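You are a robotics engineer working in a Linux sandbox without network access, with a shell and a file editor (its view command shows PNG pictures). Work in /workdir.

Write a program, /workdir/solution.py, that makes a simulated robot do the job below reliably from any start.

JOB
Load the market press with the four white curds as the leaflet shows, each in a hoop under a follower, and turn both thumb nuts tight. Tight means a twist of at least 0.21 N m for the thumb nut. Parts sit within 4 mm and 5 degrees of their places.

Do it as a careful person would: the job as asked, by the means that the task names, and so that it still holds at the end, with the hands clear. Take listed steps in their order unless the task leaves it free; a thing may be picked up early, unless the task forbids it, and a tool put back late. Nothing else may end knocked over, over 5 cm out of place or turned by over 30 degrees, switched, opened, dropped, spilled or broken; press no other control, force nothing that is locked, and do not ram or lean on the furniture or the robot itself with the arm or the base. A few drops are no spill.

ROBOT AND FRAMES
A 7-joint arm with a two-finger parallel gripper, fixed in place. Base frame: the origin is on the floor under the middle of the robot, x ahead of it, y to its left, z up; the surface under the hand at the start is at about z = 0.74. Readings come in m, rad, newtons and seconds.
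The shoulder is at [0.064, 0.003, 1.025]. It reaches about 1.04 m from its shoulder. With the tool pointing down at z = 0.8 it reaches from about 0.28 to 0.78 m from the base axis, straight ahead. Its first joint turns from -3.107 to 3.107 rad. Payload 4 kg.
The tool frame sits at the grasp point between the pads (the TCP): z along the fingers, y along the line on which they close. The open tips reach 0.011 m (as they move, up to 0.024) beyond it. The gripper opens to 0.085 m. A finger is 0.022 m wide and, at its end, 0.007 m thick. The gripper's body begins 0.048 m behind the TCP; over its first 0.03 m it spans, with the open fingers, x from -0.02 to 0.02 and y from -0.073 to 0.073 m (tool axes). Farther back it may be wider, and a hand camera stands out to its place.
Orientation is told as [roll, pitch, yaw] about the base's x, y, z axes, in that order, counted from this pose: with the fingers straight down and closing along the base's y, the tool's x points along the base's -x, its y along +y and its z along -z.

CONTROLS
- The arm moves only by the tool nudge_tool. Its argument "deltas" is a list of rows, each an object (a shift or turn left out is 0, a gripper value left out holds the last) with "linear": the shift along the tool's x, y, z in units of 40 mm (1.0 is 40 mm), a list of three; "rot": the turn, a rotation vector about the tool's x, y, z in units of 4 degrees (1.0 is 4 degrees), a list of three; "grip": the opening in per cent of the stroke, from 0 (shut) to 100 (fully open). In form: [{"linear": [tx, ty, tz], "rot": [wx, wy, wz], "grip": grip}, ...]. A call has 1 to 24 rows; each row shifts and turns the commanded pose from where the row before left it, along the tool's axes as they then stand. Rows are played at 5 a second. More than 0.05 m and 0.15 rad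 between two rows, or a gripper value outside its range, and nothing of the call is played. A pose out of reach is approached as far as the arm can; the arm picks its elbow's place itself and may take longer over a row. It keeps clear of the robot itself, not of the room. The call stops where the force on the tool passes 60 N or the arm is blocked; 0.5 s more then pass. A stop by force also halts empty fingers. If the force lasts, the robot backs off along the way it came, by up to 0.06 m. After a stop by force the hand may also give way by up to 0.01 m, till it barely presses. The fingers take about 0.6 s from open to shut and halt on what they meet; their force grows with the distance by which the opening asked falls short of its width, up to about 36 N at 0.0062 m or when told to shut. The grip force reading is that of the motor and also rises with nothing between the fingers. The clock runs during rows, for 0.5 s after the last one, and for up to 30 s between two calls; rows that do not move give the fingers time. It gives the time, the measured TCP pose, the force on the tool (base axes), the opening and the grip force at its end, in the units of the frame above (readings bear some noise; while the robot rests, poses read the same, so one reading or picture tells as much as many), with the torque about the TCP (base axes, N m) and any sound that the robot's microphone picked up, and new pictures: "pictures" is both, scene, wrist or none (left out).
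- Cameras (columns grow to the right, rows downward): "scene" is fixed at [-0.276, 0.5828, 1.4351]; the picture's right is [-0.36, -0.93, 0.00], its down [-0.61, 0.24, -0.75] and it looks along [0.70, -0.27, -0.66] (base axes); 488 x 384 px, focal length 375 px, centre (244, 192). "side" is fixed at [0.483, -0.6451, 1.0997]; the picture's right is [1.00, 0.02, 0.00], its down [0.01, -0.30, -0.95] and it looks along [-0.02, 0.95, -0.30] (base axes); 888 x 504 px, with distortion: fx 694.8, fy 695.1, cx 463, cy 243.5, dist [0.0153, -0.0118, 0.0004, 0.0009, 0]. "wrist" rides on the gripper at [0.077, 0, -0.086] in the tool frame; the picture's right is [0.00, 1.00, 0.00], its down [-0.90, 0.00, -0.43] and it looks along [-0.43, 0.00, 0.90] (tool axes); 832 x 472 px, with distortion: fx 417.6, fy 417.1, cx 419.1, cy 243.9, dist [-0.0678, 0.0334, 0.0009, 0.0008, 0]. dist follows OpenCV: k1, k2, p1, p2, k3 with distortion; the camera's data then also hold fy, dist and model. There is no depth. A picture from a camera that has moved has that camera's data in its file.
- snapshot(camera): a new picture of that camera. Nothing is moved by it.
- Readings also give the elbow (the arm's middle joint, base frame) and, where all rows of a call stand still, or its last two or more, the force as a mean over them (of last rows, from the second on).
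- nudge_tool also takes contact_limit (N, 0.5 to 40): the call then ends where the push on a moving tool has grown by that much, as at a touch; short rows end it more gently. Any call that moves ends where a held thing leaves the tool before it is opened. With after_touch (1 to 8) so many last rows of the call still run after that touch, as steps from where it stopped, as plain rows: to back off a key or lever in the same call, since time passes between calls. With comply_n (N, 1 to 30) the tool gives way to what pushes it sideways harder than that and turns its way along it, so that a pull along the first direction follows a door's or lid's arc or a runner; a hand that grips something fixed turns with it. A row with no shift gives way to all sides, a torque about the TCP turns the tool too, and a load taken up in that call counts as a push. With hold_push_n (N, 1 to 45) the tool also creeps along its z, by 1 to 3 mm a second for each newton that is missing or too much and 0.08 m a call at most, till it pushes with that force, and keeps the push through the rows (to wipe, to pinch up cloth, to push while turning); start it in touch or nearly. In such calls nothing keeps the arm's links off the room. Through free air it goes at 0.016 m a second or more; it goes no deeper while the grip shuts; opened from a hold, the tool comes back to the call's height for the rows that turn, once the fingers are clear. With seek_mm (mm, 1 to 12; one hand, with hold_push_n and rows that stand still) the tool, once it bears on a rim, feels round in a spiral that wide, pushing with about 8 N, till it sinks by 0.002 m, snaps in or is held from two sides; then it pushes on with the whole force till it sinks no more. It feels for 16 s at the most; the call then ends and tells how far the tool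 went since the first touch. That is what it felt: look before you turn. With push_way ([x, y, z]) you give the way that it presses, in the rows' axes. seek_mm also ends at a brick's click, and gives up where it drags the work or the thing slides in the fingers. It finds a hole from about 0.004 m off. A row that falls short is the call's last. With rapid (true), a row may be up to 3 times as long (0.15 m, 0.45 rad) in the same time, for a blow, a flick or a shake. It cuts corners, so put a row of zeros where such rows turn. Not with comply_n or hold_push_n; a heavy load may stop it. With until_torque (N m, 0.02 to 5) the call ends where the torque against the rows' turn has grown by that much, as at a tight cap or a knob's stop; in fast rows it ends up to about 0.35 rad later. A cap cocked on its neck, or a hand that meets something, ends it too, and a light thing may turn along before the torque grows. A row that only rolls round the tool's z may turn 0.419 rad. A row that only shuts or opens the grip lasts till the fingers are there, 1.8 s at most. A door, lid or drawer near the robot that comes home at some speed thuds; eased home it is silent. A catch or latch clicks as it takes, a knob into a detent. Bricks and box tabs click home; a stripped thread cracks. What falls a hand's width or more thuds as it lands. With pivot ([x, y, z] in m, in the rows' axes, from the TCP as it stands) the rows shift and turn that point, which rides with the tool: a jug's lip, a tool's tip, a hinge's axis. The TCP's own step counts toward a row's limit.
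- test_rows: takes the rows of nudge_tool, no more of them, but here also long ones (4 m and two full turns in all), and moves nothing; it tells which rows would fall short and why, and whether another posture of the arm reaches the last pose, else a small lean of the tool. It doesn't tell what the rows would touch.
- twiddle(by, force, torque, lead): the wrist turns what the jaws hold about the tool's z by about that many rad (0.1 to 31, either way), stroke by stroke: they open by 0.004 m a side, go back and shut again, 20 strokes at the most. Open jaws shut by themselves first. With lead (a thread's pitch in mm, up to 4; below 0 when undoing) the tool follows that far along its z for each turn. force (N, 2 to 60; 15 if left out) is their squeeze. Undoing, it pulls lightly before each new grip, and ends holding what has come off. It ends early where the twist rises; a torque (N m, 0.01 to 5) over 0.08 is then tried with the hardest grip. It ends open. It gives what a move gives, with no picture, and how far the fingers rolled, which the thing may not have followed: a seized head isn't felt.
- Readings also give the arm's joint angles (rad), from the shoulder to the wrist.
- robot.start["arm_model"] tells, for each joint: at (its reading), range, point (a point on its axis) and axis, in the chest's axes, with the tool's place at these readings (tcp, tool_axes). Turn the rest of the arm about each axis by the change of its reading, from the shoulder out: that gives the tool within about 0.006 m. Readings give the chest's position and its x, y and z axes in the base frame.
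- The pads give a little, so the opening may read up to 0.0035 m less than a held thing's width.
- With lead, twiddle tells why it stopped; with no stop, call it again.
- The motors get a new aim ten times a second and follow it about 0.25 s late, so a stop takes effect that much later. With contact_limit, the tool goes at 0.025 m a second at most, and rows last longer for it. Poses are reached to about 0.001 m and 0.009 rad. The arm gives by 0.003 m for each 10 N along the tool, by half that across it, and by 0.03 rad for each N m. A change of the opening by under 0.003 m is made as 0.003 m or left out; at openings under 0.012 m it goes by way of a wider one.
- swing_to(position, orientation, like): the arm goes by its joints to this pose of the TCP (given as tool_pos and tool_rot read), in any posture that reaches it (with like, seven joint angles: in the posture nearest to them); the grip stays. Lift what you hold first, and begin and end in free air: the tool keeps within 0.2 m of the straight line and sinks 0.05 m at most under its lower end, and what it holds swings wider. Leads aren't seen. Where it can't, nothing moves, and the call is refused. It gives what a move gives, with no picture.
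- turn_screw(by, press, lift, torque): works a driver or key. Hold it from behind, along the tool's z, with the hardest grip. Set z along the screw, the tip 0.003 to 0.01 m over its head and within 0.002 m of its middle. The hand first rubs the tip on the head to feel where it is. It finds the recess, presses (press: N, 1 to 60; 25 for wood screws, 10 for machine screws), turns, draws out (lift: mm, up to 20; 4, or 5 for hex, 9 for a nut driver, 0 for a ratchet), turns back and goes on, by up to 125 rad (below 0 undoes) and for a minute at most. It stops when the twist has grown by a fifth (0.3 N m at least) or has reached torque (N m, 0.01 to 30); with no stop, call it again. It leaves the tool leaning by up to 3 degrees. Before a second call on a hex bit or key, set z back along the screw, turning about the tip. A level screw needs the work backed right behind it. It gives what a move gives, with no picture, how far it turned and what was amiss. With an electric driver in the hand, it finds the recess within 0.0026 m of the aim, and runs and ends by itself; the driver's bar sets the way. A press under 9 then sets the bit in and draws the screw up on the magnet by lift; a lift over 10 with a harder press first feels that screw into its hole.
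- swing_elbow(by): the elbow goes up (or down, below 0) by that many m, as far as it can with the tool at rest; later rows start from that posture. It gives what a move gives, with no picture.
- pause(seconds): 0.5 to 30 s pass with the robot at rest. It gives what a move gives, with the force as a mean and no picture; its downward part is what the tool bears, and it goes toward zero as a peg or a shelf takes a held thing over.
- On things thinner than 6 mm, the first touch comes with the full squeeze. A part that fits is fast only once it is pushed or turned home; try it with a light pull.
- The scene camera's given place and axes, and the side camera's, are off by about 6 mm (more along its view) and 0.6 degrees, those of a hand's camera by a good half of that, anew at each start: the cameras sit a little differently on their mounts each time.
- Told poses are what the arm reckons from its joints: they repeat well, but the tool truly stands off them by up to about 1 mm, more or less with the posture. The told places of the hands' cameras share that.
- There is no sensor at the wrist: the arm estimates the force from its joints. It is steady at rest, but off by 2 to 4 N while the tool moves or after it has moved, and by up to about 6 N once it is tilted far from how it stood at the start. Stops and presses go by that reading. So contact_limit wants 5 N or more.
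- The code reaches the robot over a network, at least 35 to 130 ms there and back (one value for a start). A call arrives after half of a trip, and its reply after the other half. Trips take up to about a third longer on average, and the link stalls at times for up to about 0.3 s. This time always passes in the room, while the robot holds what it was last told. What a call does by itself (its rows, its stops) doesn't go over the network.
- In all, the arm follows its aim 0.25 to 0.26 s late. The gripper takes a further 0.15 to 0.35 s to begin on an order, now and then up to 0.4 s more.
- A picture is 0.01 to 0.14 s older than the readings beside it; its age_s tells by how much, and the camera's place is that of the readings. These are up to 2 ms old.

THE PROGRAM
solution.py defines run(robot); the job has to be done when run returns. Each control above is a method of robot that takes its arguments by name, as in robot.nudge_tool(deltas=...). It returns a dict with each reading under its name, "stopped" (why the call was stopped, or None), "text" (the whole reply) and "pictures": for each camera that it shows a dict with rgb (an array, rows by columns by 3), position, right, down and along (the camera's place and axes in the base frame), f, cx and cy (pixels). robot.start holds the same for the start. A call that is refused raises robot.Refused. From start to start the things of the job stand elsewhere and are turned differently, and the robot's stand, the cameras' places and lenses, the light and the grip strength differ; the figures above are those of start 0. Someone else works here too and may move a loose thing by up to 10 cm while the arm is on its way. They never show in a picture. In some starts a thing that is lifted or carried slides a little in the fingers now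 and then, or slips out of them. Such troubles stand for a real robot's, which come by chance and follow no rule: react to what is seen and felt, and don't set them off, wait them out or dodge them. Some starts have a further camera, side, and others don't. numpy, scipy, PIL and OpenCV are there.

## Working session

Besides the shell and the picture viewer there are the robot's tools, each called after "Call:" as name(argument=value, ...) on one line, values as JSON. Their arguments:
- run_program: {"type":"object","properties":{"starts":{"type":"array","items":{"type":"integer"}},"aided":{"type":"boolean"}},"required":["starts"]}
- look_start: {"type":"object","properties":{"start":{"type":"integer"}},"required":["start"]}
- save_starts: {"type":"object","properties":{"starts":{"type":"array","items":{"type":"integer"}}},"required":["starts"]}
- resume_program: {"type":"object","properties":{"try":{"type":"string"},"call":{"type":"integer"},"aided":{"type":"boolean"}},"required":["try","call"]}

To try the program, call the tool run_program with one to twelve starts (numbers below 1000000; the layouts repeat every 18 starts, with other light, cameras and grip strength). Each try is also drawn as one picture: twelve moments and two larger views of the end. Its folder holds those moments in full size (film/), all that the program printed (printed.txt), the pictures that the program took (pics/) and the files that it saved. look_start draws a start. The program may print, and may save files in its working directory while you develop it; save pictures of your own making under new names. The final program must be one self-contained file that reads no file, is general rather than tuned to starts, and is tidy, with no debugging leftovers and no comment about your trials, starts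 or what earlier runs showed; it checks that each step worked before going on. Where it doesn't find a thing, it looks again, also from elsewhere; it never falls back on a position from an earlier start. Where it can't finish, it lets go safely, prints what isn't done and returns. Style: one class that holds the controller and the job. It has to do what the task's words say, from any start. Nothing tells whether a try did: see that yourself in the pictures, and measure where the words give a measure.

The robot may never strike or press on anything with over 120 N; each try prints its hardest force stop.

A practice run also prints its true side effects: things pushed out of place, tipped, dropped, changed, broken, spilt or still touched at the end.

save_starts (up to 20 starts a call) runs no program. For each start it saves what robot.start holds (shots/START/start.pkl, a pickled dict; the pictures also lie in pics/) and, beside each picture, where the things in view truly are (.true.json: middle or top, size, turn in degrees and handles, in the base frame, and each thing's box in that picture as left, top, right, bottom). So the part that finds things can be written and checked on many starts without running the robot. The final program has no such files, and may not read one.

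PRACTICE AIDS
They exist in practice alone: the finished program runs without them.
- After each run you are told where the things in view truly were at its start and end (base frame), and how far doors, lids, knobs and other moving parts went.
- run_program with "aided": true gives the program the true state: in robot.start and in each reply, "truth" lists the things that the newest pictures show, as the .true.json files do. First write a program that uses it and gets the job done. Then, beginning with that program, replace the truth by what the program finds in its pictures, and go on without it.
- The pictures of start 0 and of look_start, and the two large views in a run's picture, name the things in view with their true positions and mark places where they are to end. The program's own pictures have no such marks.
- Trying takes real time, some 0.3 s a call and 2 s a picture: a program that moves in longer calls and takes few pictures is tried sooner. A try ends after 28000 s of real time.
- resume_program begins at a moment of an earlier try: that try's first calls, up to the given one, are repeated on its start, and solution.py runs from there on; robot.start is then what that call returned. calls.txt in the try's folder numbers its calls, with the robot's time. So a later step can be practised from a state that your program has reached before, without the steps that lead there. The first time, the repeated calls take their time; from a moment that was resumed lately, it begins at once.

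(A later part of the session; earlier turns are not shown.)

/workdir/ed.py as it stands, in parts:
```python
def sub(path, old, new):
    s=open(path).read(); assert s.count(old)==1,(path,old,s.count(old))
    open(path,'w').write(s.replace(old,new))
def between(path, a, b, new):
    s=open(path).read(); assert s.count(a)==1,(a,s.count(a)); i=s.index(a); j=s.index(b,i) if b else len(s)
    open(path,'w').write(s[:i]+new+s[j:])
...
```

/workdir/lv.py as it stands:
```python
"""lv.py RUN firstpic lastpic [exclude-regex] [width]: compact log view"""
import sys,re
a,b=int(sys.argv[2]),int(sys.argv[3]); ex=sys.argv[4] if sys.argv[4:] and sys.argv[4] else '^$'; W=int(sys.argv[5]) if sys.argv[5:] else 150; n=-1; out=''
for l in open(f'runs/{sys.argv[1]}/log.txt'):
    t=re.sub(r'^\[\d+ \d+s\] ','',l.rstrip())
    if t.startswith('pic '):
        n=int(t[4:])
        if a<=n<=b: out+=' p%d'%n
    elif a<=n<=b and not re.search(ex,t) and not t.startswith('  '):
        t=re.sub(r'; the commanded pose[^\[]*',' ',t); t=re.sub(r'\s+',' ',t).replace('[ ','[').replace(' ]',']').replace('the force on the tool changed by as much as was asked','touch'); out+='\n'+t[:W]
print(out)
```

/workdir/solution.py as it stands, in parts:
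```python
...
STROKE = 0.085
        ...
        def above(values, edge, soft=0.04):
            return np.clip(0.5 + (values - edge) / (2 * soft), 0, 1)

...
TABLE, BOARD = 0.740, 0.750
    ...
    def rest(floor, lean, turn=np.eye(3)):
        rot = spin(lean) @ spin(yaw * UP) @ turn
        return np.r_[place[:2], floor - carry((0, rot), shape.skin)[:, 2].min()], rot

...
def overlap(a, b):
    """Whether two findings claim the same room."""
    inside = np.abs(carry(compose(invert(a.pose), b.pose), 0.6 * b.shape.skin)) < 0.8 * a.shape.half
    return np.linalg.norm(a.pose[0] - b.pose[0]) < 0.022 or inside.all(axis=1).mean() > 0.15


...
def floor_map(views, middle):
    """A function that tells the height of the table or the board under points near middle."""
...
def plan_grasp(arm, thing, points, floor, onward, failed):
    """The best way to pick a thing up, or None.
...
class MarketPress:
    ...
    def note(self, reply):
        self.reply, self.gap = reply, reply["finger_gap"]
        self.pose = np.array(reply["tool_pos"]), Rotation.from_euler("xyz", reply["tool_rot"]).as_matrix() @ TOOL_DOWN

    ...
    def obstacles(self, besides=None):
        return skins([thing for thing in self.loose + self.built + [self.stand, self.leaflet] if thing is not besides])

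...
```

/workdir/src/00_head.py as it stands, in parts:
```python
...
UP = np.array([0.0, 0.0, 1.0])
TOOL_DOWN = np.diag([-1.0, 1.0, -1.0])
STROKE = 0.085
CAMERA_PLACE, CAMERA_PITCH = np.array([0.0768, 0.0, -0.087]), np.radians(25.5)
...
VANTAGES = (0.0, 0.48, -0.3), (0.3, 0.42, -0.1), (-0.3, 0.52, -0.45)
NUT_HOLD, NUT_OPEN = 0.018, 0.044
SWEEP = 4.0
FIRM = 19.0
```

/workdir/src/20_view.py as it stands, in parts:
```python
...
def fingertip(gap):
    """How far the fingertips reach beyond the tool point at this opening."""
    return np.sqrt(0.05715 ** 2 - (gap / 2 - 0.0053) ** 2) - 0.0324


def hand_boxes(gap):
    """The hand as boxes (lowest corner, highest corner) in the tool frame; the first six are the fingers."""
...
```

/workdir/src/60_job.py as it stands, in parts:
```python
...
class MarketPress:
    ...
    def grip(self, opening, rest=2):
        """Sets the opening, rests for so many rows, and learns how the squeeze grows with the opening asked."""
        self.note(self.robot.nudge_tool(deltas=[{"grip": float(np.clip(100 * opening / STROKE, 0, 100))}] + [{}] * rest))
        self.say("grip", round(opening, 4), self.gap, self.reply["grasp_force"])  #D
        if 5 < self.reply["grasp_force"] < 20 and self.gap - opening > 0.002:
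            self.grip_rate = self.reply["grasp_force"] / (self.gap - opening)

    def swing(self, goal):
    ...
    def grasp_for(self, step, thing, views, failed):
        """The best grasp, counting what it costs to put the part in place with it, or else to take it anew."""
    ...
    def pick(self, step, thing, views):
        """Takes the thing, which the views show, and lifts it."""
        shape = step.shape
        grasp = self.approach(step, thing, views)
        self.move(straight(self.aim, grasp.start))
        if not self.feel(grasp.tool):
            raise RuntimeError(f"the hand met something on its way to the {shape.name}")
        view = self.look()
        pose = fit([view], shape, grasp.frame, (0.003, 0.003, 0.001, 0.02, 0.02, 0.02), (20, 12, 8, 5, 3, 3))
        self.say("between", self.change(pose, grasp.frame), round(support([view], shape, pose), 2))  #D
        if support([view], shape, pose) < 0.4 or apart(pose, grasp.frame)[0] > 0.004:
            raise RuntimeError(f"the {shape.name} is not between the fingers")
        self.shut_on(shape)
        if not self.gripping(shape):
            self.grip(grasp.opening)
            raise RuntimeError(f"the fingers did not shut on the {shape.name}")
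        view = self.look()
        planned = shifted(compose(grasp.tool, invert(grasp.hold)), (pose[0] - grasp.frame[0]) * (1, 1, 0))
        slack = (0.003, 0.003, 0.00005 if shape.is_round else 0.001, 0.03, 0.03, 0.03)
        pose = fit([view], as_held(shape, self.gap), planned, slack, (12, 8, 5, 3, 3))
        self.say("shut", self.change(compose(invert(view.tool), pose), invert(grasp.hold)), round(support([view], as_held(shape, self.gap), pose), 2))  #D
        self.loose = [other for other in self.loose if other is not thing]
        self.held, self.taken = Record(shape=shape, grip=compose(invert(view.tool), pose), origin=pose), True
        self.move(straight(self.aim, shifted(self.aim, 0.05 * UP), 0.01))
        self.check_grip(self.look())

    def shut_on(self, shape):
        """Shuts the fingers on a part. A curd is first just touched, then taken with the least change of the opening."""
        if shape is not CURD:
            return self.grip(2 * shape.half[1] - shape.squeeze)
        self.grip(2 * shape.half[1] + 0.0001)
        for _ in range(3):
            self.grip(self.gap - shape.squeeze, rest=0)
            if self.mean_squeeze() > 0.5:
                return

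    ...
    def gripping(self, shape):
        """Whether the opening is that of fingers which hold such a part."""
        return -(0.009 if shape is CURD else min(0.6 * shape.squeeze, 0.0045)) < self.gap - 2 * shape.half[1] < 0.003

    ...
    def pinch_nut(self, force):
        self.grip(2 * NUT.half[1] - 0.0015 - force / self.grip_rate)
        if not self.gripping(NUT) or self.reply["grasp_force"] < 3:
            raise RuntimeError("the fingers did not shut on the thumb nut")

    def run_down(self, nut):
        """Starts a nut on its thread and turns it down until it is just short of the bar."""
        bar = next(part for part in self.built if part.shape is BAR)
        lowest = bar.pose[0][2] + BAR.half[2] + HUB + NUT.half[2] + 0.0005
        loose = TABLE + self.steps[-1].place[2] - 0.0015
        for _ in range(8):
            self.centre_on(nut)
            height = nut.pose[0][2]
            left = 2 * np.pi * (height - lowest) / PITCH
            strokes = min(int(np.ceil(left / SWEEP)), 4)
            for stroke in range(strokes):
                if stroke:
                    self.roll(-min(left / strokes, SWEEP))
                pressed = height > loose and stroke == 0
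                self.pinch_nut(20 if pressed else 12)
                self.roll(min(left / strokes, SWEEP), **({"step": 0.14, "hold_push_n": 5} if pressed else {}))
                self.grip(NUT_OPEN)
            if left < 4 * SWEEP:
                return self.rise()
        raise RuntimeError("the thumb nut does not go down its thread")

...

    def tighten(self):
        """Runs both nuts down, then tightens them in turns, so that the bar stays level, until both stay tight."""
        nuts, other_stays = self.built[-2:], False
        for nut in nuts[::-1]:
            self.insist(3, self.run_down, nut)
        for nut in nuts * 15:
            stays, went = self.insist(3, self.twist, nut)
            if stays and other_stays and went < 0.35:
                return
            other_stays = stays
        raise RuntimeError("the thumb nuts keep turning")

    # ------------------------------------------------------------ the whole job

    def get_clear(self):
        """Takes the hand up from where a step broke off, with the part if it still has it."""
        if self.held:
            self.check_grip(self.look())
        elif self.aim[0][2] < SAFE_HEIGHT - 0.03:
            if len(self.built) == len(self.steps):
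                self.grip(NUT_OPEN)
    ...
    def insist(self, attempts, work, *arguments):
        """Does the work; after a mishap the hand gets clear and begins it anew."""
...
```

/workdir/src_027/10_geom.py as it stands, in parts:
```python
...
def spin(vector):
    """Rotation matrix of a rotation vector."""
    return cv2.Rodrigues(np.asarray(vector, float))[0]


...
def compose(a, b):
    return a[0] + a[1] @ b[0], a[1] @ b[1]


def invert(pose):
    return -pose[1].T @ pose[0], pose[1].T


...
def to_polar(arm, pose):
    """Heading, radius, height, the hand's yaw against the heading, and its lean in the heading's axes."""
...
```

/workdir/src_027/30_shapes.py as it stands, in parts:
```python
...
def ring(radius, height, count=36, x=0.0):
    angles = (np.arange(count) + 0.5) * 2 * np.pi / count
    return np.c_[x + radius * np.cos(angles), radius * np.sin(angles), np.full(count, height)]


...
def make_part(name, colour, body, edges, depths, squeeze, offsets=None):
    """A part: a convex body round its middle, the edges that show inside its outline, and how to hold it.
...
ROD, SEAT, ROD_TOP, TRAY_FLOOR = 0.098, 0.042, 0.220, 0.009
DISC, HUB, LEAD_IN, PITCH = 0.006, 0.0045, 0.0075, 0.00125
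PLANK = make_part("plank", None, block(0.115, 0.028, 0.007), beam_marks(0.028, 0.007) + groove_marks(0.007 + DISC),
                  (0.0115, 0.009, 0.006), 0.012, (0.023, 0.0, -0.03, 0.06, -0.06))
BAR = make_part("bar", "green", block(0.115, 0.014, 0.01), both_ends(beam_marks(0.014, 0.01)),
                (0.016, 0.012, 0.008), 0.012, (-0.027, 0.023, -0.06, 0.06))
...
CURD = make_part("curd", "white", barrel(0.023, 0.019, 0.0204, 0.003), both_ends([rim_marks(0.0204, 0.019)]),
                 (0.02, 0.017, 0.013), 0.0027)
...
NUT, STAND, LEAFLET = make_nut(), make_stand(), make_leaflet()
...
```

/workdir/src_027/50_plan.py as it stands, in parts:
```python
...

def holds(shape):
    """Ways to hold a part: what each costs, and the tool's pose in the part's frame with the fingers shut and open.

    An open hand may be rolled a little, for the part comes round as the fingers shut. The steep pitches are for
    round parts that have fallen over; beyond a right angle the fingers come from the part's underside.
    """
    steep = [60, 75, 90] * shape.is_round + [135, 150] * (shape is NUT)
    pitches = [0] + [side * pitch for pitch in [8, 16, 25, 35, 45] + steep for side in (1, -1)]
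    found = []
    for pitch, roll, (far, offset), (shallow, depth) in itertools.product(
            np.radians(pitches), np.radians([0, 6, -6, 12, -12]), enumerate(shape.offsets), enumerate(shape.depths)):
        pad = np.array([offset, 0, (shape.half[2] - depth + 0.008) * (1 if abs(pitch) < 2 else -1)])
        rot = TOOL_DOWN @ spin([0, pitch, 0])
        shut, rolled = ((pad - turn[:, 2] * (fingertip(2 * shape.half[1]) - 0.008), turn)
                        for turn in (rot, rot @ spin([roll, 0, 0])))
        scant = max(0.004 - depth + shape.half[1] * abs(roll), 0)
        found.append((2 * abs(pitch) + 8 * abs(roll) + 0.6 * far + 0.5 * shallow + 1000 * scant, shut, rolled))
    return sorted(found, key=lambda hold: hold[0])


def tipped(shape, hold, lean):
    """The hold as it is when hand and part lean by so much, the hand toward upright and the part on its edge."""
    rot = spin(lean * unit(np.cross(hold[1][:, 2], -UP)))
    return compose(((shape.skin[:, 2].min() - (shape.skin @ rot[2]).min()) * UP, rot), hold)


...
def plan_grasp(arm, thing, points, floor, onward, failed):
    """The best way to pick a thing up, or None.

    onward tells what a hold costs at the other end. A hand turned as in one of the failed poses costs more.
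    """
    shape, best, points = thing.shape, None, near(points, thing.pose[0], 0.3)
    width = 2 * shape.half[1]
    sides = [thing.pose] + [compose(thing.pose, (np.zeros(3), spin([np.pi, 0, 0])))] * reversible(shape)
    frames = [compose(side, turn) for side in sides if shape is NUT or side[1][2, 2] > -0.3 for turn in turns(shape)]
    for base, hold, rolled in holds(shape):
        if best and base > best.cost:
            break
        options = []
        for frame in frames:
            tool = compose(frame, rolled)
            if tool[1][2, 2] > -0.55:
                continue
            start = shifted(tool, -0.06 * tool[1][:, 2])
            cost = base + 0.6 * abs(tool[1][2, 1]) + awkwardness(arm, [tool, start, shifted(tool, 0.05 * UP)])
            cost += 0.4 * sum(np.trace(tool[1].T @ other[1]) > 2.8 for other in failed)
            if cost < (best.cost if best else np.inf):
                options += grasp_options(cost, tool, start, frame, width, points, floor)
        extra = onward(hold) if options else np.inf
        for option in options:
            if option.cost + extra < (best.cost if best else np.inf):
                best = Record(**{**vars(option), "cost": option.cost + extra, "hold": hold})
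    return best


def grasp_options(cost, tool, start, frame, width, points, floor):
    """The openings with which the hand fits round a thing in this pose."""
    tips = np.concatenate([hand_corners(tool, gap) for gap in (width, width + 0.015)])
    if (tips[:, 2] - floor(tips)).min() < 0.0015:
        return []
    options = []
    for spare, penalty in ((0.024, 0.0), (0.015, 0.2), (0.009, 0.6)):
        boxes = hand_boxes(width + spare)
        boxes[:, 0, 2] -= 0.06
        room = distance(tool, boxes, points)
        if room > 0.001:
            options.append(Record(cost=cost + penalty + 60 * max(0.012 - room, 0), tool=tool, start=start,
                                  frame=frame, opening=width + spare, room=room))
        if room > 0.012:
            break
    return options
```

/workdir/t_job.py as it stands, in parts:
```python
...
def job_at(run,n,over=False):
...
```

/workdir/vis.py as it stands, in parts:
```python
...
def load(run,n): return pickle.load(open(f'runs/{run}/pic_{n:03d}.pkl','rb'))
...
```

```bash
cd /workdir; grep -h "TRUE" runs/028_start83/log.txt | head -12 | sed -E 's/ -?[0-9.]+,-?[0-9.]+,/ /g; s/\/(0|180)//g; s/ \| / /g' | cut -c1-220; echo; grep -h "TRUE" runs/028_start82/log.txt | head -6 | sed -E 's/ -?[0-9.]+,-?[0-9.]+,/ /g; s/\/(0|180)//g; s/ \| / /g' | cut -c1-220; grep -h "] nut " runs/028_start83/log.txt | cut -c1-100
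```

```text
[1244 1616s] TRUE built [0.439, -0.122, 0.85] -29.0 plan 759 curd 788 hoop 790 curd 788 hoop 790 foll 822 foll 822 plan 847 hoop 878 curd 876 curd 876 hoop 878 foll 910 foll 910 bar 935
[1307 1764s] TRUE down [0.439, -0.122, 0.85] -29.0 plan 759 curd 788 hoop 790 curd 788 hoop 790 foll 822 foll 822 plan 847 hoop 878 curd 876 curd 876 hoop 878 foll 910 foll 910 bar 935
[1373 1904s] TRUE down [0.44, -0.122, 0.85] -29.0 plan 759 curd 788 hoop 790 curd 787 hoop 790 foll 821 foll 821 plan 846 curd 875 hoop 877 curd 875 hoop 877 foll 909 foll 909 bar 934
[1409 1938s] TRUE step [0.44, -0.122, 0.85] -29.0 plan 759 curd 788 hoop 790 curd 787 hoop 790 foll 821 foll 821 plan 846 curd 875 hoop 877 curd 875 hoop 877 foll 909 foll 909 bar 934
[1445 1972s] TRUE step [0.44, -0.122, 0.85] -29.0 plan 759 curd 788 hoop 790 curd 787 hoop 790 foll 821 foll 821 plan 846 curd 875 hoop 877 curd 875 hoop 877 foll 909 foll 909 bar 934
[1481 2005s] TRUE step [0.44, -0.122, 0.85] -29.0 plan 759 curd 788 hoop 790 curd 787 hoop 790 foll 821 foll 821 plan 846 curd 875 hoop 877 curd 875 hoop 877 foll 909 foll 909 bar 934
[1517 2039s] TRUE step [0.44, -0.122, 0.85] -29.0 plan 759 curd 788 hoop 790 curd 787 hoop 790 foll 821 foll 821 plan 846 curd 875 hoop 877 curd 875 hoop 877 foll 909 foll 909 bar 934
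[1553 2072s] TRUE step [0.44, -0.122, 0.85] -29.0 plan 759 curd 788 hoop 790 curd 788 hoop 790 foll 822 foll 821 plan 846 curd 875 hoop 878 curd 875 hoop 877 foll 909 foll 909 bar 934
[1583 2102s] TRUE step [0.44, -0.122, 0.85] -29.0 plan 759 curd 788 hoop 790 curd 788 hoop 790 foll 822 foll 822 plan 847 hoop 878 curd 876 curd 876 hoop 878 foll 910 foll 910 bar 935
[1610 2130s] TRUE step [0.44, -0.122, 0.85] -29.0 plan 759 curd 788 hoop 790 curd 788 hoop 790 foll 822 foll 822 plan 847 hoop 878 curd 876 curd 876 hoop 878 foll 910 foll 910 bar 935
[1611 2130s] TRUE tight [0.44, -0.122, 0.85] -29.0 plan 759 curd 788 hoop 790 curd 788 hoop 790 foll 822 foll 822 plan 847 hoop 878 curd 876 curd 876 hoop 878 foll 910 foll 910 bar 935
[1613 2155s] TRUE wait [0.44, -0.122, 0.85] -29.0 plan 759 curd 788 hoop 790 curd 788 hoop 790 foll 822 foll 822 plan 847 hoop 878 curd 876 curd 876 hoop 878 foll 910 foll 910 bar 935

[881 1155s] TRUE built [0.44, 0.402, 0.85] -139.0 plan 759 hoop 790 curd 788 hoop 790 curd 788 foll 822 foll 822 plan 847 hoop 878 curd 876 hoop 878 curd 876 foll 910 foll 910 bar 935
[950 1309s] TRUE down [0.441, 0.402, 0.85] -139.0 plan 759 curd 788 hoop 790 hoop 790 curd 788 foll 822 foll 822 plan 847 hoop 878 curd 876 curd 876 hoop 878 foll 910 foll 910 bar 935
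[1018 1454s] TRUE down [0.441, 0.402, 0.85] -139.0 plan 759 curd 788 hoop 790 hoop 790 curd 788 foll 822 foll 822 plan 847 hoop 878 curd 876 curd 876 hoop 878 foll 910 foll 910 bar 935
[1057 1495s] TRUE step [0.441, 0.402, 0.85] -139.0 plan 759 curd 788 hoop 790 hoop 790 curd 788 foll 822 foll 822 plan 847 hoop 878 curd 876 curd 876 hoop 878 foll 909 foll 910 bar 934
[1096 1534s] TRUE step [0.441, 0.402, 0.85] -139.0 plan 759 curd 788 hoop 790 hoop 790 curd 788 foll 822 foll 822 plan 847 hoop 878 curd 876 hoop 878 curd 876 foll 909 foll 909 bar 934
[1138 1574s] TRUE step [0.441, 0.402, 0.85] -139.0 plan 759 curd 788 hoop 790 hoop 790 curd 788 foll 822 foll 822 plan 847 hoop 877 curd 875 hoop 878 curd 876 foll 909 foll 910 bar 934
[1252 1627s] nut [354.177 -75.503 963.388] [ 1.1 -0.   0.6] [ 0. -0.  0.] 0.9 [-0.164, 0.063, 0.096,
[1277 1687s] nut [353.692 -75.358 960.022] [-0.5  0.1 -3.4] [0. 0. 0.] 0.85 [-0.155, 0.065, 0.112, 2
[1298 1742s] nut [353.694 -75.628 956.965] [ 0.  -0.3 -3.1] [0. 0. 0.] 0.86 [-0.169, 0.07, 0.093, 2.
[1315 1775s] nut [ 525.959 -169.592  962.571] [-0.1 -1.7 -0.2] [0. 0. 0.] 0.89 [-0.508, 0.51, -0.26,
[1344 1842s] nut [ 525.912 -169.703  959.145] [-0.  -0.1 -3.4] [ 0.  0. -0.] 0.85 [-0.602, 0.529, -0
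[1365 1896s] nut [ 525.965 -169.659  955.859] [ 0.1  0.  -3.3] [ 0.  0. -0.] 0.84 [-0.611, 0.531, -0
[1381 1916s] nut [ 526.052 -169.759  956.128] [ 0.1 -0.1  0.3] [0. 0. 0.] 0.8 [-0.614, 0.539, -0.433
[1417 1949s] nut [353.847 -75.471 955.812] [ 0.2  0.2 -1.2] [-0.  0. -0.] 0.79 [-0.41, 0.082, -0.166
[1453 1983s] nut [ 526.026 -169.599  955.784] [-0.   0.2 -0.3] [0. 0. 0.] 0.82 [-0.63, 0.539, -0.454
[1489 2016s] nut [353.925 -75.695 955.416] [ 0.1 -0.2 -0.4] [-0.  0.  0.] 0.87 [-0.431, 0.082, -0.18
[1525 2050s] nut [ 525.833 -169.659  955.247] [-0.2 -0.1 -0.5] [0. 0. 0.] 0.87 [-0.627, 0.545, -0.45
[1561 2083s] nut [353.914 -75.65  955.206] [-0.   0.  -0.2] [ 0.  0. -0.] 0.9 [-0.435, 0.087, -0.192
[1591 2113s] nut [ 525.946 -169.603  955.732] [0.1 0.1 0.5] [ 0.  0. -0.] 0.81 [-0.62, 0.541, -0.436
[1621 2167s] nut [353.926 -75.604 955.926] [0.  0.  0.7] [ 0. -0. -0.] 0.9 [-0.485, 0.093, -0.251, 2
[1675 2216s] nut [ 525.978 -169.675  955.347] [ 0.  -0.1 -0.4] [0. 0. 0.] 0.89 [-0.614, 0.541, -0.43
[1729 2265s] nut [353.861 -75.765 955.901] [-0.1 -0.2 -0. ] [ 0.  0. -0.] 0.83 [-0.45, 0.084, -0.208
[1802 2330s] nut [ 525.421 -169.559  955.615] [-0.6  0.1  0.3] [0. 0. 0.] 0.84 [-0.365, 0.501, -0.01
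[1859 2380s] nut [353.014 -76.077 955.538] [-0.8 -0.3 -0.4] [0. 0. 0.] 0.86 [-0.124, 0.077, 0.145, 2
```

```bash
cd /workdir; cp -r src src_028; cat ed.py; grep -n "def unit" -A3 src/10_geom.py; grep -n "def overlap" -A10 src/40_fit.py; grep -n "def ring" -A5 src/30_shapes.py; grep -n "gripping(\|grip_rate\|half\[1\]" src/60_job.py | cut -c1-170; cat build.py
```

```text
def sub(path, old, new):
    s=open(path).read(); assert s.count(old)==1,(path,old,s.count(old))
    open(path,'w').write(s.replace(old,new))
def between(path, a, b, new):
    s=open(path).read(); assert s.count(a)==1,(a,s.count(a)); i=s.index(a); j=s.index(b,i) if b else len(s)
    open(path,'w').write(s[:i]+new+s[j:])
H,G,V,S,F,P,J=('src/'+n+'.py' for n in '00_head 10_geom 20_view 30_shapes 40_fit 50_plan 60_job'.split())
14:def unit(vectors):
15-    return vectors / np.maximum(np.linalg.norm(vectors, axis=-1, keepdims=True), 1e-12)
16-
17-
307:def overlap(a, b):
308-    """Whether two findings claim the same room."""
309-    inside = np.abs(carry(compose(invert(a.pose), b.pose), 0.6 * b.shape.skin)) < 0.8 * a.shape.half
310-    return np.linalg.norm(a.pose[0] - b.pose[0]) < 0.022 or inside.all(axis=1).mean() > 0.15
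311-
312-
313-def scan(views, middle, radius):
314-    """All loose parts within radius of middle."""
315-    found = []
316-    for shape, height, count in ((PLANK, None, 2), (BAR, 0.768, 1), (HOOP, 0.8, 4), (CURD, 0.782, 4),
317-                                 (FOLLOWER, 0.776, 4), (NUT, 0.763, 2)):
5:def ring(radius, height, count=36, x=0.0):
6-    angles = (np.arange(count) + 0.5) * 2 * np.pi / count
7-    return np.c_[x + radius * np.cos(angles), radius * np.sin(angles), np.full(count, height)]
8-
9-
10-def block(x, y, z):
16:        self.taken, self.catches, self.grip_rate = False, 0, 4000.0
59:            self.grip_rate = self.reply["grasp_force"] / (self.gap - opening)
283:        if not self.gripping(shape):
299:            return self.grip(2 * shape.half[1] - shape.squeeze)
300:        self.grip(2 * shape.half[1] + 0.0001)
315:    def gripping(self, shape):
317:        return -(0.009 if shape is CURD else min(0.6 * shape.squeeze, 0.0045)) < self.gap - 2 * shape.half[1] < 0.003
324:        if not self.gripping(shape) or shape is CURD and score < 0.6 and self.mean_squeeze() < 0.25:
386:        width, self.held = 2 * self.held.shape.half[1], None
519:        self.grip(2 * NUT.half[1] - 0.0015 - force / self.grip_rate)
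520:        if not self.gripping(NUT) or self.reply["grasp_force"] < 3:
"""build.py final | dev [state.pkl] [experiment.py]"""
import sys,glob,base64,re
src=''.join(open(f).read() for f in sorted(glob.glob('src/*.py')))
if sys.argv[1]=='final':
    src=''.join(l.replace('  #F','') for l in src.splitlines(True) if not l.rstrip().endswith('#D'))
else:
    src=''.join(l for l in src.splitlines(True) if not l.rstrip().endswith('#F'))
    src+=open('dev.py').read(); st=None
    for a in sys.argv[2:]:
        if a.endswith('.pkl'): 
            import pickle,os,cv2
            d=pickle.load(open(a,'rb')); d['overview']=[]
            for n in range(8):
                f=os.path.dirname(a)+'/pic_%03d.pkl'%n; p=pickle.load(open(f,'rb')); p.pop('state'); p.pop('truth')
                p['png']=cv2.imencode('.jpg',cv2.imdecode(p['png'],1),[cv2.IMWRITE_JPEG_QUALITY,60])[1]; d['overview'].append(p)
            st=base64.b64encode(pickle.dumps(d))
        else: src+=open(a).read()
    src+='\nSTATE=%r\n'%st
open('solution.py','w').write(src); compile(src,'solution.py','exec'); print(len(src.splitlines()),'lines')
```

```bash
cd /workdir; cat > p29.py <<'E'
from ed import *
sub(S,"""BAR = make_part(""","""PLANK.skin = np.concatenate([PLANK.skin] + [ring(DISC_WIDTH / 2, 0.007 + DISC, 18, x) for x in (-SEAT, SEAT)])
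BAR = make_part(""")
sub(S,"DISC, HUB, LEAD_IN, PITCH = 0.006, 0.0045, 0.0075, 0.00125","DISC, DISC_WIDTH, HUB, LEAD_IN, PITCH = 0.006, 0.045, 0.0045, 0.0075, 0.00125")
between(P,"def holds(shape):","def tipped(",'''def holds(shape):
    """Ways to hold a part: each with its cost, its width, and the tool's pose in the part's frame, shut and open.

    An open hand may be rolled a little, for the part comes round as the fingers shut. The steep pitches are for
    round parts that have fallen over; beyond a right angle the fingers come from the part's underside.
    A plank that is hemmed in can be lifted out by one of its discs.
    """
    steep = [60, 75, 90] * shape.is_round + [135, 150] * (shape is NUT)
    pitches = [0] + [side * pitch for pitch in [8, 16, 25, 35, 45] + steep for side in (1, -1)]
    found, width = [], 2 * shape.half[1]
    for pitch, roll, (far, offset), (shallow, depth) in itertools.product(
            np.radians(pitches), np.radians([0, 6, -6, 12, -12]), enumerate(shape.offsets), enumerate(shape.depths)):
        pad = np.array([offset, 0, (shape.half[2] - depth + 0.008) * (1 if abs(pitch) < 2 else -1)])
        rot = TOOL_DOWN @ spin([0, pitch, 0])
        shut, rolled = ((pad - turn[:, 2] * (fingertip(width) - 0.008), turn) for turn in (rot, rot @ spin([roll, 0, 0])))
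        scant = max(0.004 - depth + shape.half[1] * abs(roll), 0)
        found.append((2 * abs(pitch) + 8 * abs(roll) + 0.6 * far + 0.5 * shallow + 1000 * scant, width, shut, rolled))
    for side in (-1, 1) if shape is PLANK else ():
        tool = np.array([SEAT, 0, shape.half[2] + fingertip(DISC_WIDTH)]), spin(side * np.pi / 2 * UP) @ TOOL_DOWN
        found.append((0.0, DISC_WIDTH, tool, tool))
    return sorted(found, key=lambda hold: hold[0])


''')
sub(P,"""    width = 2 * shape.half[1]
    sides =""","""    sides =""")
sub(P,"for base, hold, rolled in holds(shape):","for base, width, hold, rolled in holds(shape):")
sub(P,"cost += 0.4 * sum(np.trace(tool[1].T @ other[1]) > 2.8 for other in failed)","cost += (0.4 if shape.is_round else 1) * sum(np.trace(tool[1].T @ other[1]) > 2.8 for other in failed)")
sub(P,'''    """The openings with which the hand fits round a thing in this pose."""''','''    """The openings with which the hand fits round a thing in this pose, also while the fingers shut and sink."""''')
sub(P,"""        boxes = hand_boxes(width + spare)
        boxes[:, 0, 2] -= 0.06
""","""        boxes = np.concatenate([hand_boxes(width + spare), hand_boxes(width + spare / 2)[:6], hand_boxes(width)[:6]])
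        boxes[:, 0, 2] -= 0.06
""")
sub(P,"frame=frame, opening=width + spare, room=room))","frame=frame, width=width, opening=width + spare, room=room))")

sub(J,"self.taken, self.catches, self.grip_rate = False, 0, 4000.0","self.taken, self.catches, self.strength = False, 0, 20.0")
sub(J,"and learns how the squeeze grows with the opening asked.","and learns how hard the fingers can squeeze.")
sub(J,"""        if 5 < self.reply["grasp_force"] < 20 and self.gap - opening > 0.002:
            self.grip_rate = self.reply["grasp_force"] / (self.gap - opening)
""","""        self.strength = max(self.strength, self.reply["grasp_force"])
""")
sub(J,"""        self.shut_on(shape)
        if not self.gripping(shape):""","""        self.shut_on(shape, grasp.width)
        if not self.gripping(shape, grasp.width):""")
sub(J,"""        self.held, self.taken = Record(shape=shape, grip=compose(invert(view.tool), pose), origin=pose), True
""","""        self.held = Record(shape=shape, width=grasp.width, grip=compose(invert(view.tool), pose), origin=pose)
        self.taken = True
""")
sub(J,"def shut_on(self, shape):","def shut_on(self, shape, width):")
sub(J,"""            return self.grip(2 * shape.half[1] - shape.squeeze)
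        self.grip(2 * shape.half[1] + 0.0001)""","""            return self.grip(width - shape.squeeze)
        self.grip(width + 0.0001)""")
sub(J,"def gripping(self, shape):","def gripping(self, shape, width):")
sub(J,"< self.gap - 2 * shape.half[1] < 0.003","< self.gap - width < 0.003")
sub(J,"if not self.gripping(shape) or shape is CURD","if not self.gripping(shape, self.held.width) or shape is CURD")
sub(J,"width, self.held = 2 * self.held.shape.half[1], None","width, self.held = self.held.width, None")
sub(J,"""        self.grip(2 * NUT.half[1] - 0.0015 - force / self.grip_rate)
        if not self.gripping(NUT) or self.reply["grasp_force"] < 3:""","""        \"\"\"Shuts the fingers on a nut so far that they press on its flats with about this force.\"\"\"
        self.grip(NUT_FLATS - FULL_SQUEEZE * force / self.strength)
        if not self.gripping(NUT, 2 * NUT.half[1]) or self.reply["grasp_force"] < force / 2:""")
sub(J,"self.pinch_nut(20 if pressed else 12)","self.pinch_nut(FIRM if pressed else LIGHT)")
sub(H,"NUT_HOLD, NUT_OPEN = 0.018, 0.044","NUT_HOLD, NUT_OPEN, NUT_FLATS = 0.018, 0.044, 0.0276")
sub(H,"FIRM = 19.0","FULL_SQUEEZE, LIGHT, FIRM = 0.0083, 9.0, 18.0")
sub(H,"STROKE = 0.085","STROKE = 0.085")
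between(J,"    def tighten(self):","    # ------------------------------------------------------------ the whole job",'''    def tighten(self):
        """Runs both nuts down, then tightens them in turns, so that the bar stays level, until neither goes further."""
        nuts, settled = self.built[-2:], []
        for nut in nuts[::-1]:
            self.insist(3, self.run_down, nut)
        for turn, nut in enumerate(nuts * 15):
            stays, went = self.insist(3, self.twist, nut)
            settled.append(stays and went < max(0.2, 0.1 * (turn - 12)))
            if settled[-2:] == [True, True]:
                return
        raise RuntimeError("the thumb nuts keep turning")

''')
E
python3 p29.py && cat > e_29.py <<'E'

def EXPERIMENT(job):
    for step in job.steps[len(job.built):1]:
        job.insist(10, job.build, step)
E
ls runs/028_start72/*.pkl | grep state; sed -n 44,49p runs/028_start72/calls.txt | cut -c1-150; cat t_job.py
```

```text
runs/028_start72/state_26.pkl
44 88.7 s snapshot
45 91.2 s nudge_tool
46 92.3 s pause
47 92.3 s snapshot
48 97.8 s nudge_tool
49 99.3 s nudge_tool
"""offline job built from a saved picture's state"""
from tv import *
exec(''.join(l.replace('  #F','') for l in open('src/60_job.py') if not l.rstrip().endswith('#D') or 'self.say("stray"' in l or 'self.say("aside"' in l))
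def job_at(run,n,over=False):
    v=pic(run,n); j=MarketPress.__new__(MarketPress); s=int(run.split('start')[1])%18
    j.arm=measure_arm(pickle.load(open(f'shots/{s}/start.pkl','rb'))); j.steps=leaflet_steps(); j.catches=0
    j.built,j.loose,j.stand,j.leaflet,j.held,j.camera,j.aim,j.gap=v.built,v.loose,v.stand,v.leaflet,v.held,v.camera,v.tool,v.gap
    for t in j.loose: t.tried=[]
    j.say=lambda *a: print(*a); j.change=lambda a,b:'%s %s'%(np.round((a[0]-b[0])*1000,1),np.round(np.degrees(spin_of(a[1]@b[1].T)),1))
    if over: j.overview=[pic(run,k,v.camera) for k in range(8)]
    return j
```

```bash
cd /workdir; python3 - <<'E'
from ed import *
sub(P,"np.array([SEAT, 0, shape.half[2] + fingertip(DISC_WIDTH)]), spin(side * np.pi / 2 * UP) @ TOOL_DOWN","np.array([SEAT, 0, shape.half[2] + 0.0007 + fingertip(DISC_WIDTH)])")
sub(P,"""        tool = np.array([SEAT, 0, shape.half[2] + 0.0007 + fingertip(DISC_WIDTH)])
""","""        place = np.array([SEAT, 0, shape.half[2] + 0.0007 + fingertip(DISC_WIDTH)])
        tool = place, spin(side * np.pi / 2 * UP) @ TOOL_DOWN
""")
import pickle
pickle.dump(pickle.load(open('runs/028_start72/pic_012.pkl','rb'))['state'],open('runs/028_start72/state_47.pkl','wb'))
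E
cat > t_d.py <<'E'
from t_job import *
import time
j=job_at('028_start72',13,True)
for t in j.loose:
    if t.shape is PLANK:
        t0=time.time(); g=j.grasp_for(j.steps[0],t,j.overview,[])
        print(t.pose[0],g and (g.cost,g.room,g.width,g.opening,g.hold[0],to_polar(j.arm,g.tool)),time.time()-t0)
E
python3 t_d.py; python3 build.py dev runs/028_start72/state_47.pkl e_29.py
```

```text
[0.68 0.04 0.76] (np.float64(4.063818102036052), np.float64(0.024157490031548486), 0.045, 0.069, array([0.04, 0.  , 0.03]), array([ 0.01,  0.59,  0.79, -0.8 , -0.  , -0.  ])) 0.9539089202880859
[ 0.71 -0.03  0.76] (np.float64(4.057369241388324), np.float64(0.023411811067772417), 0.045, 0.069, array([0.04, 0.  , 0.03]), array([-0.1 ,  0.62,  0.79, -0.72, -0.  ,  0.  ])) 0.796856164932251
1729 lines
```

Call:
resume_program(try="028_start72", call=47)

```text
start 72: the program ran to its end; ended at 200 s after 76 calls; force stops 0; side effects: none; picture: runs/029_start72/film.png
truly, at the start (base frame, m): press stand middle [0.432, 0.246, 0.85], turned 142.0 degrees; drain plank middle [0.684, 0.037, 0.76], turned 45.0 degrees; cheese hoop middle [0.245, 0.637, 0.777], turned -50.0 degrees; white curd middle [0.546, -0.007, 0.769], turned -132.0 degrees; wooden follower middle [0.37, 0.47, 0.765], turned 17.0 degrees; cheese hoop middle [0.169, 0.567, 0.777], turned -47.0 degrees; white curd middle [0.52, 0.055, 0.769], turned 143.0 degrees; wooden follower middle [0.289, 0.439, 0.765], turned -47.0 degrees; drain plank middle [0.745, -0.024, 0.76], turned 45.0 degrees; cheese hoop middle [0.347, 0.583, 0.774], turned 95.0 degrees; white curd middle [0.628, 0.097, 0.769], turned -101.0 degrees; wooden follower middle [0.242, 0.369, 0.765], turned -133.0 degrees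; cheese hoop middle [0.214, 0.501, 0.777], turned -121.0 degrees; white curd middle [0.645, 0.217, 0.765], turned -20.0 degrees; wooden follower middle [0.166, 0.444, 0.765], turned -47.0 degrees; pressing bar middle [0.113, 0.395, 0.76], turned -47.0 degrees
truly, at the end (base frame, m): press stand middle [0.432, 0.246, 0.85], turned 142.0 degrees; drain plank middle [0.541, 0.341, 0.75], turned 150.0 degrees; cheese hoop middle [0.245, 0.637, 0.777], turned -50.0 degrees; white curd middle [0.546, -0.007, 0.769], turned -132.0 degrees; wooden follower middle [0.37, 0.47, 0.765], turned 17.0 degrees; cheese hoop middle [0.169, 0.567, 0.777], turned -47.0 degrees; white curd middle [0.52, 0.055, 0.769], turned 143.0 degrees; wooden follower middle [0.289, 0.439, 0.765], turned -47.0 degrees; drain plank middle [0.434, 0.247, 0.759], turned -38.0 degrees; cheese hoop middle [0.347, 0.583, 0.774], turned 95.0 degrees; white curd middle [0.628, 0.097, 0.769], turned -101.0 degrees; wooden follower middle [0.242, 0.369, 0.765], turned -133.0 degrees; cheese hoop middle [0.214, 0.501, 0.777], turned -121.0 degrees; white curd middle [0.645, 0.217, 0.765], turned -20.0 degrees; wooden follower middle [0.166, 0.444, 0.765], turned -47.0 degrees; pressing bar middle [0.113, 0.395, 0.76], turned -47.0 degrees
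Trying again: the plank had to be set down for a new hold.
```

```bash
cd /workdir; python3 lv.py 029_start72 0 99 '^$' 170; cat runs/029_start72/printed.txt
```

```text
 p0 p1
seen plank [684 37 757] t0 0.94; plank [707 -30 757] t0 0.82; curd [541 -7 767] t26 0.78; curd [521 55 770] t7 0.68; curd [628 97 769] t0 0.68
grasp plank 4.06 0.0242 0.069 [0.013 0.594 0.787 -0.797 -0. -0.] [0.042 0. 0.03] [0. 0. 1.571]
grip 0.069 0.0679 0.2 p2
close [-0.2 0. 0.] [-0. -0. -0.] 0.97 0.99 p3
between [-0.1 0.1 0.2] [-0.2 -0.1 0.1] 0.98
grip 0.033 0.0476 39.1 p4
shut [-0.5 -0.2 0.7] [0.2 0.1 0.1] 0.98 p5
in hand [-0.1 -0. -0.] [-0. -0.1 0.] 0.94 [-0.596 -42.179 30.483] 0.0476 38.8
aside [0.54 0.34 0.747] [0.554 0.608 0.778 0.494 -0.002 -0.001] 0.0
grip 0.057 0.0571 0.0
MISHAP the plank had to be set down for a new hold p6 p7
seen plank [707 -30 757] t0 0.90; curd [626 98 768] t13 0.75
grasp plank 0.22 0.05 0.08 [-0.073 0.632 0.773 0.833 -0. -0.] [0.023 0. 0.016] [0. 0. 0.]
grip 0.08 0.0803 0.0 p8
close [0. -0.3 0.1] [0. -0. 0.] 0.92 0.94 p9
between [-0.3 -0.6 -0.6] [-0.1 0.3 -0.1] 1.0
grip 0.044 0.056 39.0 p10
shut [-1. -0.1 1.1] [0.4 -0.4 -0.1] 1.0 p11
in hand [-0. -0. 0.1] [0. -0.1 -0.] 0.97 [21.932 -0.103 16.725] 0.056 38.9
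release 0.17 0.0169 0.0007 [0.632 0.44 0.773 -1.297 -0.011 0.005] p12 p13
in hand [0.1 0. -0.2] [-0.2 0.1 -0.] 0.97 [21.984 -0.073 16.569] 0.056 39.2
stand [0.1 0.7 -0.] [-0. 0. 0.] 0.82
error [43.9 119.4 -57.4] [0.2 0.3 -0.] p14
in hand [-0. -0. 0.] [0. -0. 0.] 0.86 [21.977 -0.08 16.607] 0.056 38.8
stand [0. 0. -0.] [-0. -0. 0.] 0.82
error [-0.5 0. -11.8] [0. -0.1 0.1] p15
in hand [0. 0. -0.] [0. 0. 0.] 0.88 [21.994 -0.077 16.561] 0.056 38.5
stand [-0. -0. 0.] [0. 0. 0.] 0.82
error [0.2 -0.1 0.2] [0. -0. 0.1] p16
in hand [-0. -0. 0.1] [0.1 -0.1 0.] 0.92 [21.953 -0.085 16.658] 0.056 39.3
thread [-8.508 -8.279]
lowered True [0.4 -0.9 0.7] [-0.1 0. -0.2] [0.0, 1.4, -2.7] p17
in hand [0. -0. -0.1] [0. 0.1 -0.] 1.0 [21.991 -0.095 16.596] 0.056 38.4
miss [0.677 -1.868 0.357]
grip 0.068 0.0684 0.1 p18 p19
placed [0.7 0.7 -0.4] [0.3 -0.1 -0.1] 0.95
end real 189
Trying again: the plank had to be set down for a new hold.
```

```bash
cd /workdir; sed -i 's/= 0.006, 0.045, 0.0045/= 0.006, 0.048, 0.0045/' src/30_shapes.py; python3 build.py final; python3 chk.py; awk 'length>120 {print FILENAME":"FNR": "$0}' src/*.py | grep -v "#D$"
```

```text
1640 lines
undefined set()
unused defs ['__init__']
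unknown self. set()
long lines [312, 703, 772, 1190, 1459]
src/20_view.py:118:             "brass": np.maximum(above(yellow - warm, 0.3, 0.08) * above(yellow, 0.45, 0.08) * above(warm, -0.08), glare)}
src/20_view.py:162:     for pixels, search, freedom in ((5.0, None, 0.1), (1.5, None, 0.1), (0.8, 0.016, 0.3), (0.6, 0.003, 1), (0.3, 0.0, 1)):
src/40_fit.py:194:         outer = (np.abs(x) < 0.205) & (np.abs(y + 0.012) < 0.008) | (np.abs(np.abs(x) - 0.228) < 0.012) & (np.abs(y) < 0.012)
src/40_fit.py:263:     flat = [rest(floor, 0 * UP, spin([turn, 0, 0])) for turn in [0] + [np.pi] * (shape is NUT) for floor in (BOARD, TABLE)]
src/50_plan.py:57:         shut, rolled = ((pad - turn[:, 2] * (fingertip(width) - 0.008), turn) for turn in (rot, rot @ spin([roll, 0, 0])))
src/60_job.py:56:         self.note(self.robot.nudge_tool(deltas=[{"grip": float(np.clip(100 * opening / STROKE, 0, 100))}] + [{}] * rest))
src/60_job.py:179:         self.loose = found + [thing for thing in self.loose if np.linalg.norm((thing.pose[0] - middle)[:2]) > radius - 0.01
src/60_job.py:297:         """Shuts the fingers on a part. A curd is first just touched, then taken with the least change of the opening."""
src/60_job.py:463:         choices = [(tipped(shape, hold, lean), spots) for lean in np.radians([0, 15, 30, 60, 90][:5 if shape.is_round else 1])]
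```

```bash
cd /workdir; sed -n 112,119p src/20_view.py; echo ..; sed -n 158,164p src/20_view.py; echo ..; sed -n 190,197p src/40_fit.py; echo ..; sed -n 260,266p src/40_fit.py; echo ..; sed -n 174,182p src/60_job.py; cat chk.py
```

```text
        maps = {
            "wood": above(yellow, 0.3) * above(warm, 0.08) * above(-warm, -0.45) * above(light, -0.45, 0.1),
            "board": above(-yellow, -0.27) * above(warm, 0.1),
            "white": grey * above(0.25 * warm - yellow, 0.08 * clipped - 0.24),
            "red": above(warm - 0.6 * yellow, 0.215, 0.035) * above(warm - yellow, 0.12) * above(-light, -0.1, 0.1),
            "green": above(-warm, 0.13) * above(yellow, 0.02),
            "brass": np.maximum(above(yellow - warm, 0.3, 0.08) * above(yellow, 0.45, 0.08) * above(warm, -0.08), glare)}
        view.maps.update({name: (255 * share).astype(np.uint8) for name, share in maps.items()})
..
        miss, height, gain = meeting(change)
        return np.r_[miss[kept], ((height - TABLE) * gain)[on_table], 0.6 * change / spread]

    change = np.zeros(6 + 6 * len(views))
    for pixels, search, freedom in ((5.0, None, 0.1), (1.5, None, 0.1), (0.8, 0.016, 0.3), (0.6, 0.003, 1), (0.3, 0.0, 1)):
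        spread = freedom * np.r_[[0.01] * 3, [0.05] * 3, ([0.0004] * 3 + [0.001] * 3) * len(views)]
        miss, height, _ = meeting(change)
..
        inner = np.abs(radius - 0.92) < 0.09 if shape is HOOP else np.abs(radius - 0.6) < 0.25
        outer = np.abs(radius - 1.4) < 0.15
    elif shape is LEAFLET:
        inner = (np.abs(x) < 0.205) & (np.abs(y - 0.012) < 0.008)
        outer = (np.abs(x) < 0.205) & (np.abs(y + 0.012) < 0.008) | (np.abs(np.abs(x) - 0.228) < 0.012) & (np.abs(y) < 0.012)
    else:
        inner, outer = np.abs(beyond + 0.009) < 0.006, np.abs(beyond - 0.011) < 0.006
    return (inner / inner.sum() - outer / outer.sum()).astype(np.float32)
..
        rot = spin(lean) @ spin(yaw * UP) @ turn
        return np.r_[place[:2], floor - carry((0, rot), shape.skin)[:, 2].min()], rot

    flat = [rest(floor, 0 * UP, spin([turn, 0, 0])) for turn in [0] + [np.pi] * (shape is NUT) for floor in (BOARD, TABLE)]
    if not shape.is_round:
        across = spin(yaw * UP)[:, 1]
        odd = [rest(TABLE, side * 0.3 * np.cross(across, UP)) for side in (-1, 1)]
..
        """Replaces what is known of the loose parts within radius of middle by what the views show."""
        found = [thing for thing in scan(views, middle, radius)
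                 if not any(overlap(part, thing) for part in self.built)]
        for thing in found:
            thing.tried = sum((other.tried for other in self.loose if apart(other.pose, thing.pose)[0] < 0.01), [])
        self.loose = found + [thing for thing in self.loose if np.linalg.norm((thing.pose[0] - middle)[:2]) > radius - 0.01
                              and not any(overlap(other, thing) for other in found)]
        self.show(found)  #D

import ast,builtins,re
src=open('/workdir/solution.py').read(); t=ast.parse(src)
names={n.id for n in ast.walk(t) if isinstance(n,ast.Name) and isinstance(n.ctx,ast.Store)}|{a.arg for n in ast.walk(t) if isinstance(n,ast.arguments) for a in n.args+n.kwonlyargs+[x for x in (n.vararg,n.kwarg) if x]}|{n.name for n in ast.walk(t) if isinstance(n,(ast.FunctionDef,ast.ClassDef,ast.ExceptHandler))}|{(a.asname or a.name) for n in ast.walk(t) if isinstance(n,(ast.Import,ast.ImportFrom)) for a in n.names}|set(dir(builtins))
print('undefined',{n.id for n in ast.walk(t) if isinstance(n,ast.Name)}-names)
used={n.id for n in ast.walk(t) if isinstance(n,ast.Name) and isinstance(n.ctx,ast.Load)}|{n.attr for n in ast.walk(t) if isinstance(n,ast.Attribute)}
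print('unused defs',[n.name for n in ast.walk(t) if isinstance(n,ast.FunctionDef) and n.name not in used])
st={n.attr for n in ast.walk(t) if isinstance(n,ast.Attribute) and isinstance(n.ctx,ast.Store)}|{n.name for n in ast.walk(t) if isinstance(n,ast.FunctionDef)}
print('unknown self.',{n.attr for n in ast.walk(t) if isinstance(n,ast.Attribute) and isinstance(n.value,ast.Name) and n.value.id=='self'}-st)
print('long lines',[i+1 for i,l in enumerate(src.splitlines()) if len(l)>122])
```

```bash
cd /workdir; python3 - <<'E'
from ed import *
sub(V,'''            "brass": np.maximum(above(yellow - warm, 0.3, 0.08) * above(yellow, 0.45, 0.08) * above(warm, -0.08), glare)}''','''            "brass": np.maximum(above(yellow - warm, 0.3, 0.08) * above(yellow, 0.45, 0.08) * above(warm, -0.08),
                                glare)}''')
sub(V,'''    for pixels, search, freedom in ((5.0, None, 0.1), (1.5, None, 0.1), (0.8, 0.016, 0.3), (0.6, 0.003, 1), (0.3, 0.0, 1)):''','''    rounds = (5.0, None, 0.1), (1.5, None, 0.1), (0.8, 0.016, 0.3), (0.6, 0.003, 1), (0.3, 0.0, 1)
    for pixels, search, freedom in rounds:''')
sub(F,'''        outer = (np.abs(x) < 0.205) & (np.abs(y + 0.012) < 0.008) | (np.abs(np.abs(x) - 0.228) < 0.012) & (np.abs(y) < 0.012)''','''        outer = (np.abs(x) < 0.205) & (np.abs(y + 0.012) < 0.008)
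        outer |= (np.abs(np.abs(x) - 0.228) < 0.012) & (np.abs(y) < 0.012)''')
sub(F,'''    flat = [rest(floor, 0 * UP, spin([turn, 0, 0])) for turn in [0] + [np.pi] * (shape is NUT) for floor in (BOARD, TABLE)]''','''    flat = [rest(floor, 0 * UP, spin([turn, 0, 0]))
            for turn in [0] + [np.pi] * (shape is NUT) for floor in (BOARD, TABLE)]''')
sub(P,'''        shut, rolled = ((pad - turn[:, 2] * (fingertip(width) - 0.008), turn) for turn in (rot, rot @ spin([roll, 0, 0])))''','''        shut, rolled = ((pad - turn[:, 2] * (fingertip(width) - 0.008), turn)
                        for turn in (rot, rot @ spin([roll, 0, 0])))''')
sub(J,'''        self.note(self.robot.nudge_tool(deltas=[{"grip": float(np.clip(100 * opening / STROKE, 0, 100))}] + [{}] * rest))''','''        share = float(np.clip(100 * opening / STROKE, 0, 100))
        self.note(self.robot.nudge_tool(deltas=[{"grip": share}] + [{}] * rest))''')
sub(J,'''        self.loose = found + [thing for thing in self.loose if np.linalg.norm((thing.pose[0] - middle)[:2]) > radius - 0.01
                              and not any(overlap(other, thing) for other in found)]''','''        outside = [thing for thing in self.loose if np.linalg.norm((thing.pose[0] - middle)[:2]) > radius - 0.01]
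        self.loose = found + [thing for thing in outside if not any(overlap(other, thing) for other in found)]''')
sub(J,"A curd is first just touched, then taken with the least change of the opening.","A curd is first just touched, then taken by the least change of the opening.")
sub(J,'''        choices = [(tipped(shape, hold, lean), spots) for lean in np.radians([0, 15, 30, 60, 90][:5 if shape.is_round else 1])]''','''        leans = np.radians([0, 15, 30, 60, 90] if shape.is_round else [0])
        choices = [(tipped(shape, hold, lean), spots) for lean in leans]''')
E
python3 build.py final; python3 chk.py; awk 'length>120' solution.py; cp solution.py final_030.py; cat > t_e.py <<'E'
from t_job import *
import time
# grasp feasibility with the closing sweep, on earlier scenes
for run in ('028_start59','028_start62','028_start78','028_start82','028_start88','028_start85'):
    j=job_at(run,8,True); out=[]
    for t in j.loose:
        k=next(i for i,s in enumerate(j.steps) if s.shape is t.shape)
        g=plan_grasp(j.arm,t,j.obstacles(t),floor_map(j.overview,t.pose[0]),lambda h:4.0*(abs(h[1][0,1])>0.9),[])
        out.append('%s %s'%(t.shape.name[:2],'%.1f/%.0f'%(g.cost,g.room*1e3) if g else None))
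    print(run[-2:],' '.join(sorted(out)))
E
python3 t_e.py; python3 build.py dev
```

```text
1647 lines
undefined set()
unused defs ['__init__']
unknown self. set()
long lines []
59 ba 0.1/14 cu 0.0/12 cu 0.0/30 cu 0.0/39 cu 0.7/50 fo 0.0/14 fo 0.0/15 fo 0.0/16 fo 0.0/17 ho 0.0/22 ho 0.3/26 ho 0.4/27 ho 0.6/22 pl 0.6/3 pl 1.0/3 th 0.2/10 th 0.2/9
62 ba 0.5/6 cu 0.0/27 cu 0.1/17 cu 0.1/50 cu 0.9/15 fo 0.0/21 fo 0.1/10 fo 0.1/15 fo 0.1/37 ho 0.0/13 ho 0.0/28 ho 0.0/32 ho 0.0/34 pl 0.3/8 pl 1.0/9 th 0.0/13 th 0.2/9 th None
78 ba 1.0/6 cu 0.0/15 cu 0.0/25 cu 0.0/40 cu 0.2/10 fo 0.0/12 fo 0.0/12 fo 0.0/15 fo 0.0/18 ho 0.0/13 ho 0.0/19 ho 0.1/14 ho 0.6/48 pl 0.4/9 pl 0.5/5 th 0.1/14 th 0.3/7
82 ba 0.2/14 cu 0.0/18 cu 0.0/25 cu 0.0/26 cu 0.0/38 fo 0.0/13 fo 0.0/18 fo 0.0/24 fo 0.0/27 ho 0.0/13 ho 0.0/18 ho 0.3/45 ho 1.2/50 pl 0.2/50 pl 0.3/7 th 0.1/13 th 0.2/8
88 ba 0.3/9 cu 0.0/21 cu 0.0/36 cu 0.3/25 cu 2.6/26 fo 0.0/13 fo 0.0/18 fo 0.0/22 fo 0.0/30 fo 1.7/50 ho 0.0/12 ho 0.0/17 ho 0.0/50 ho 0.1/50 pl 0.6/3 pl 0.7/2 th 0.3/7 th 0.5/5
85 ba 0.3/9 cu 0.0/15 cu 0.1/46 cu 0.6/25 cu 0.6/30 fo 0.0/15 fo 0.0/18 fo 0.1/16 fo 0.4/7 ho 0.0/12 ho 0.0/15 ho 0.0/16 ho 0.3/13 pl 0.5/8 pl 0.9/8 th 0.0/12 th 0.3/7
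1732 lines
```

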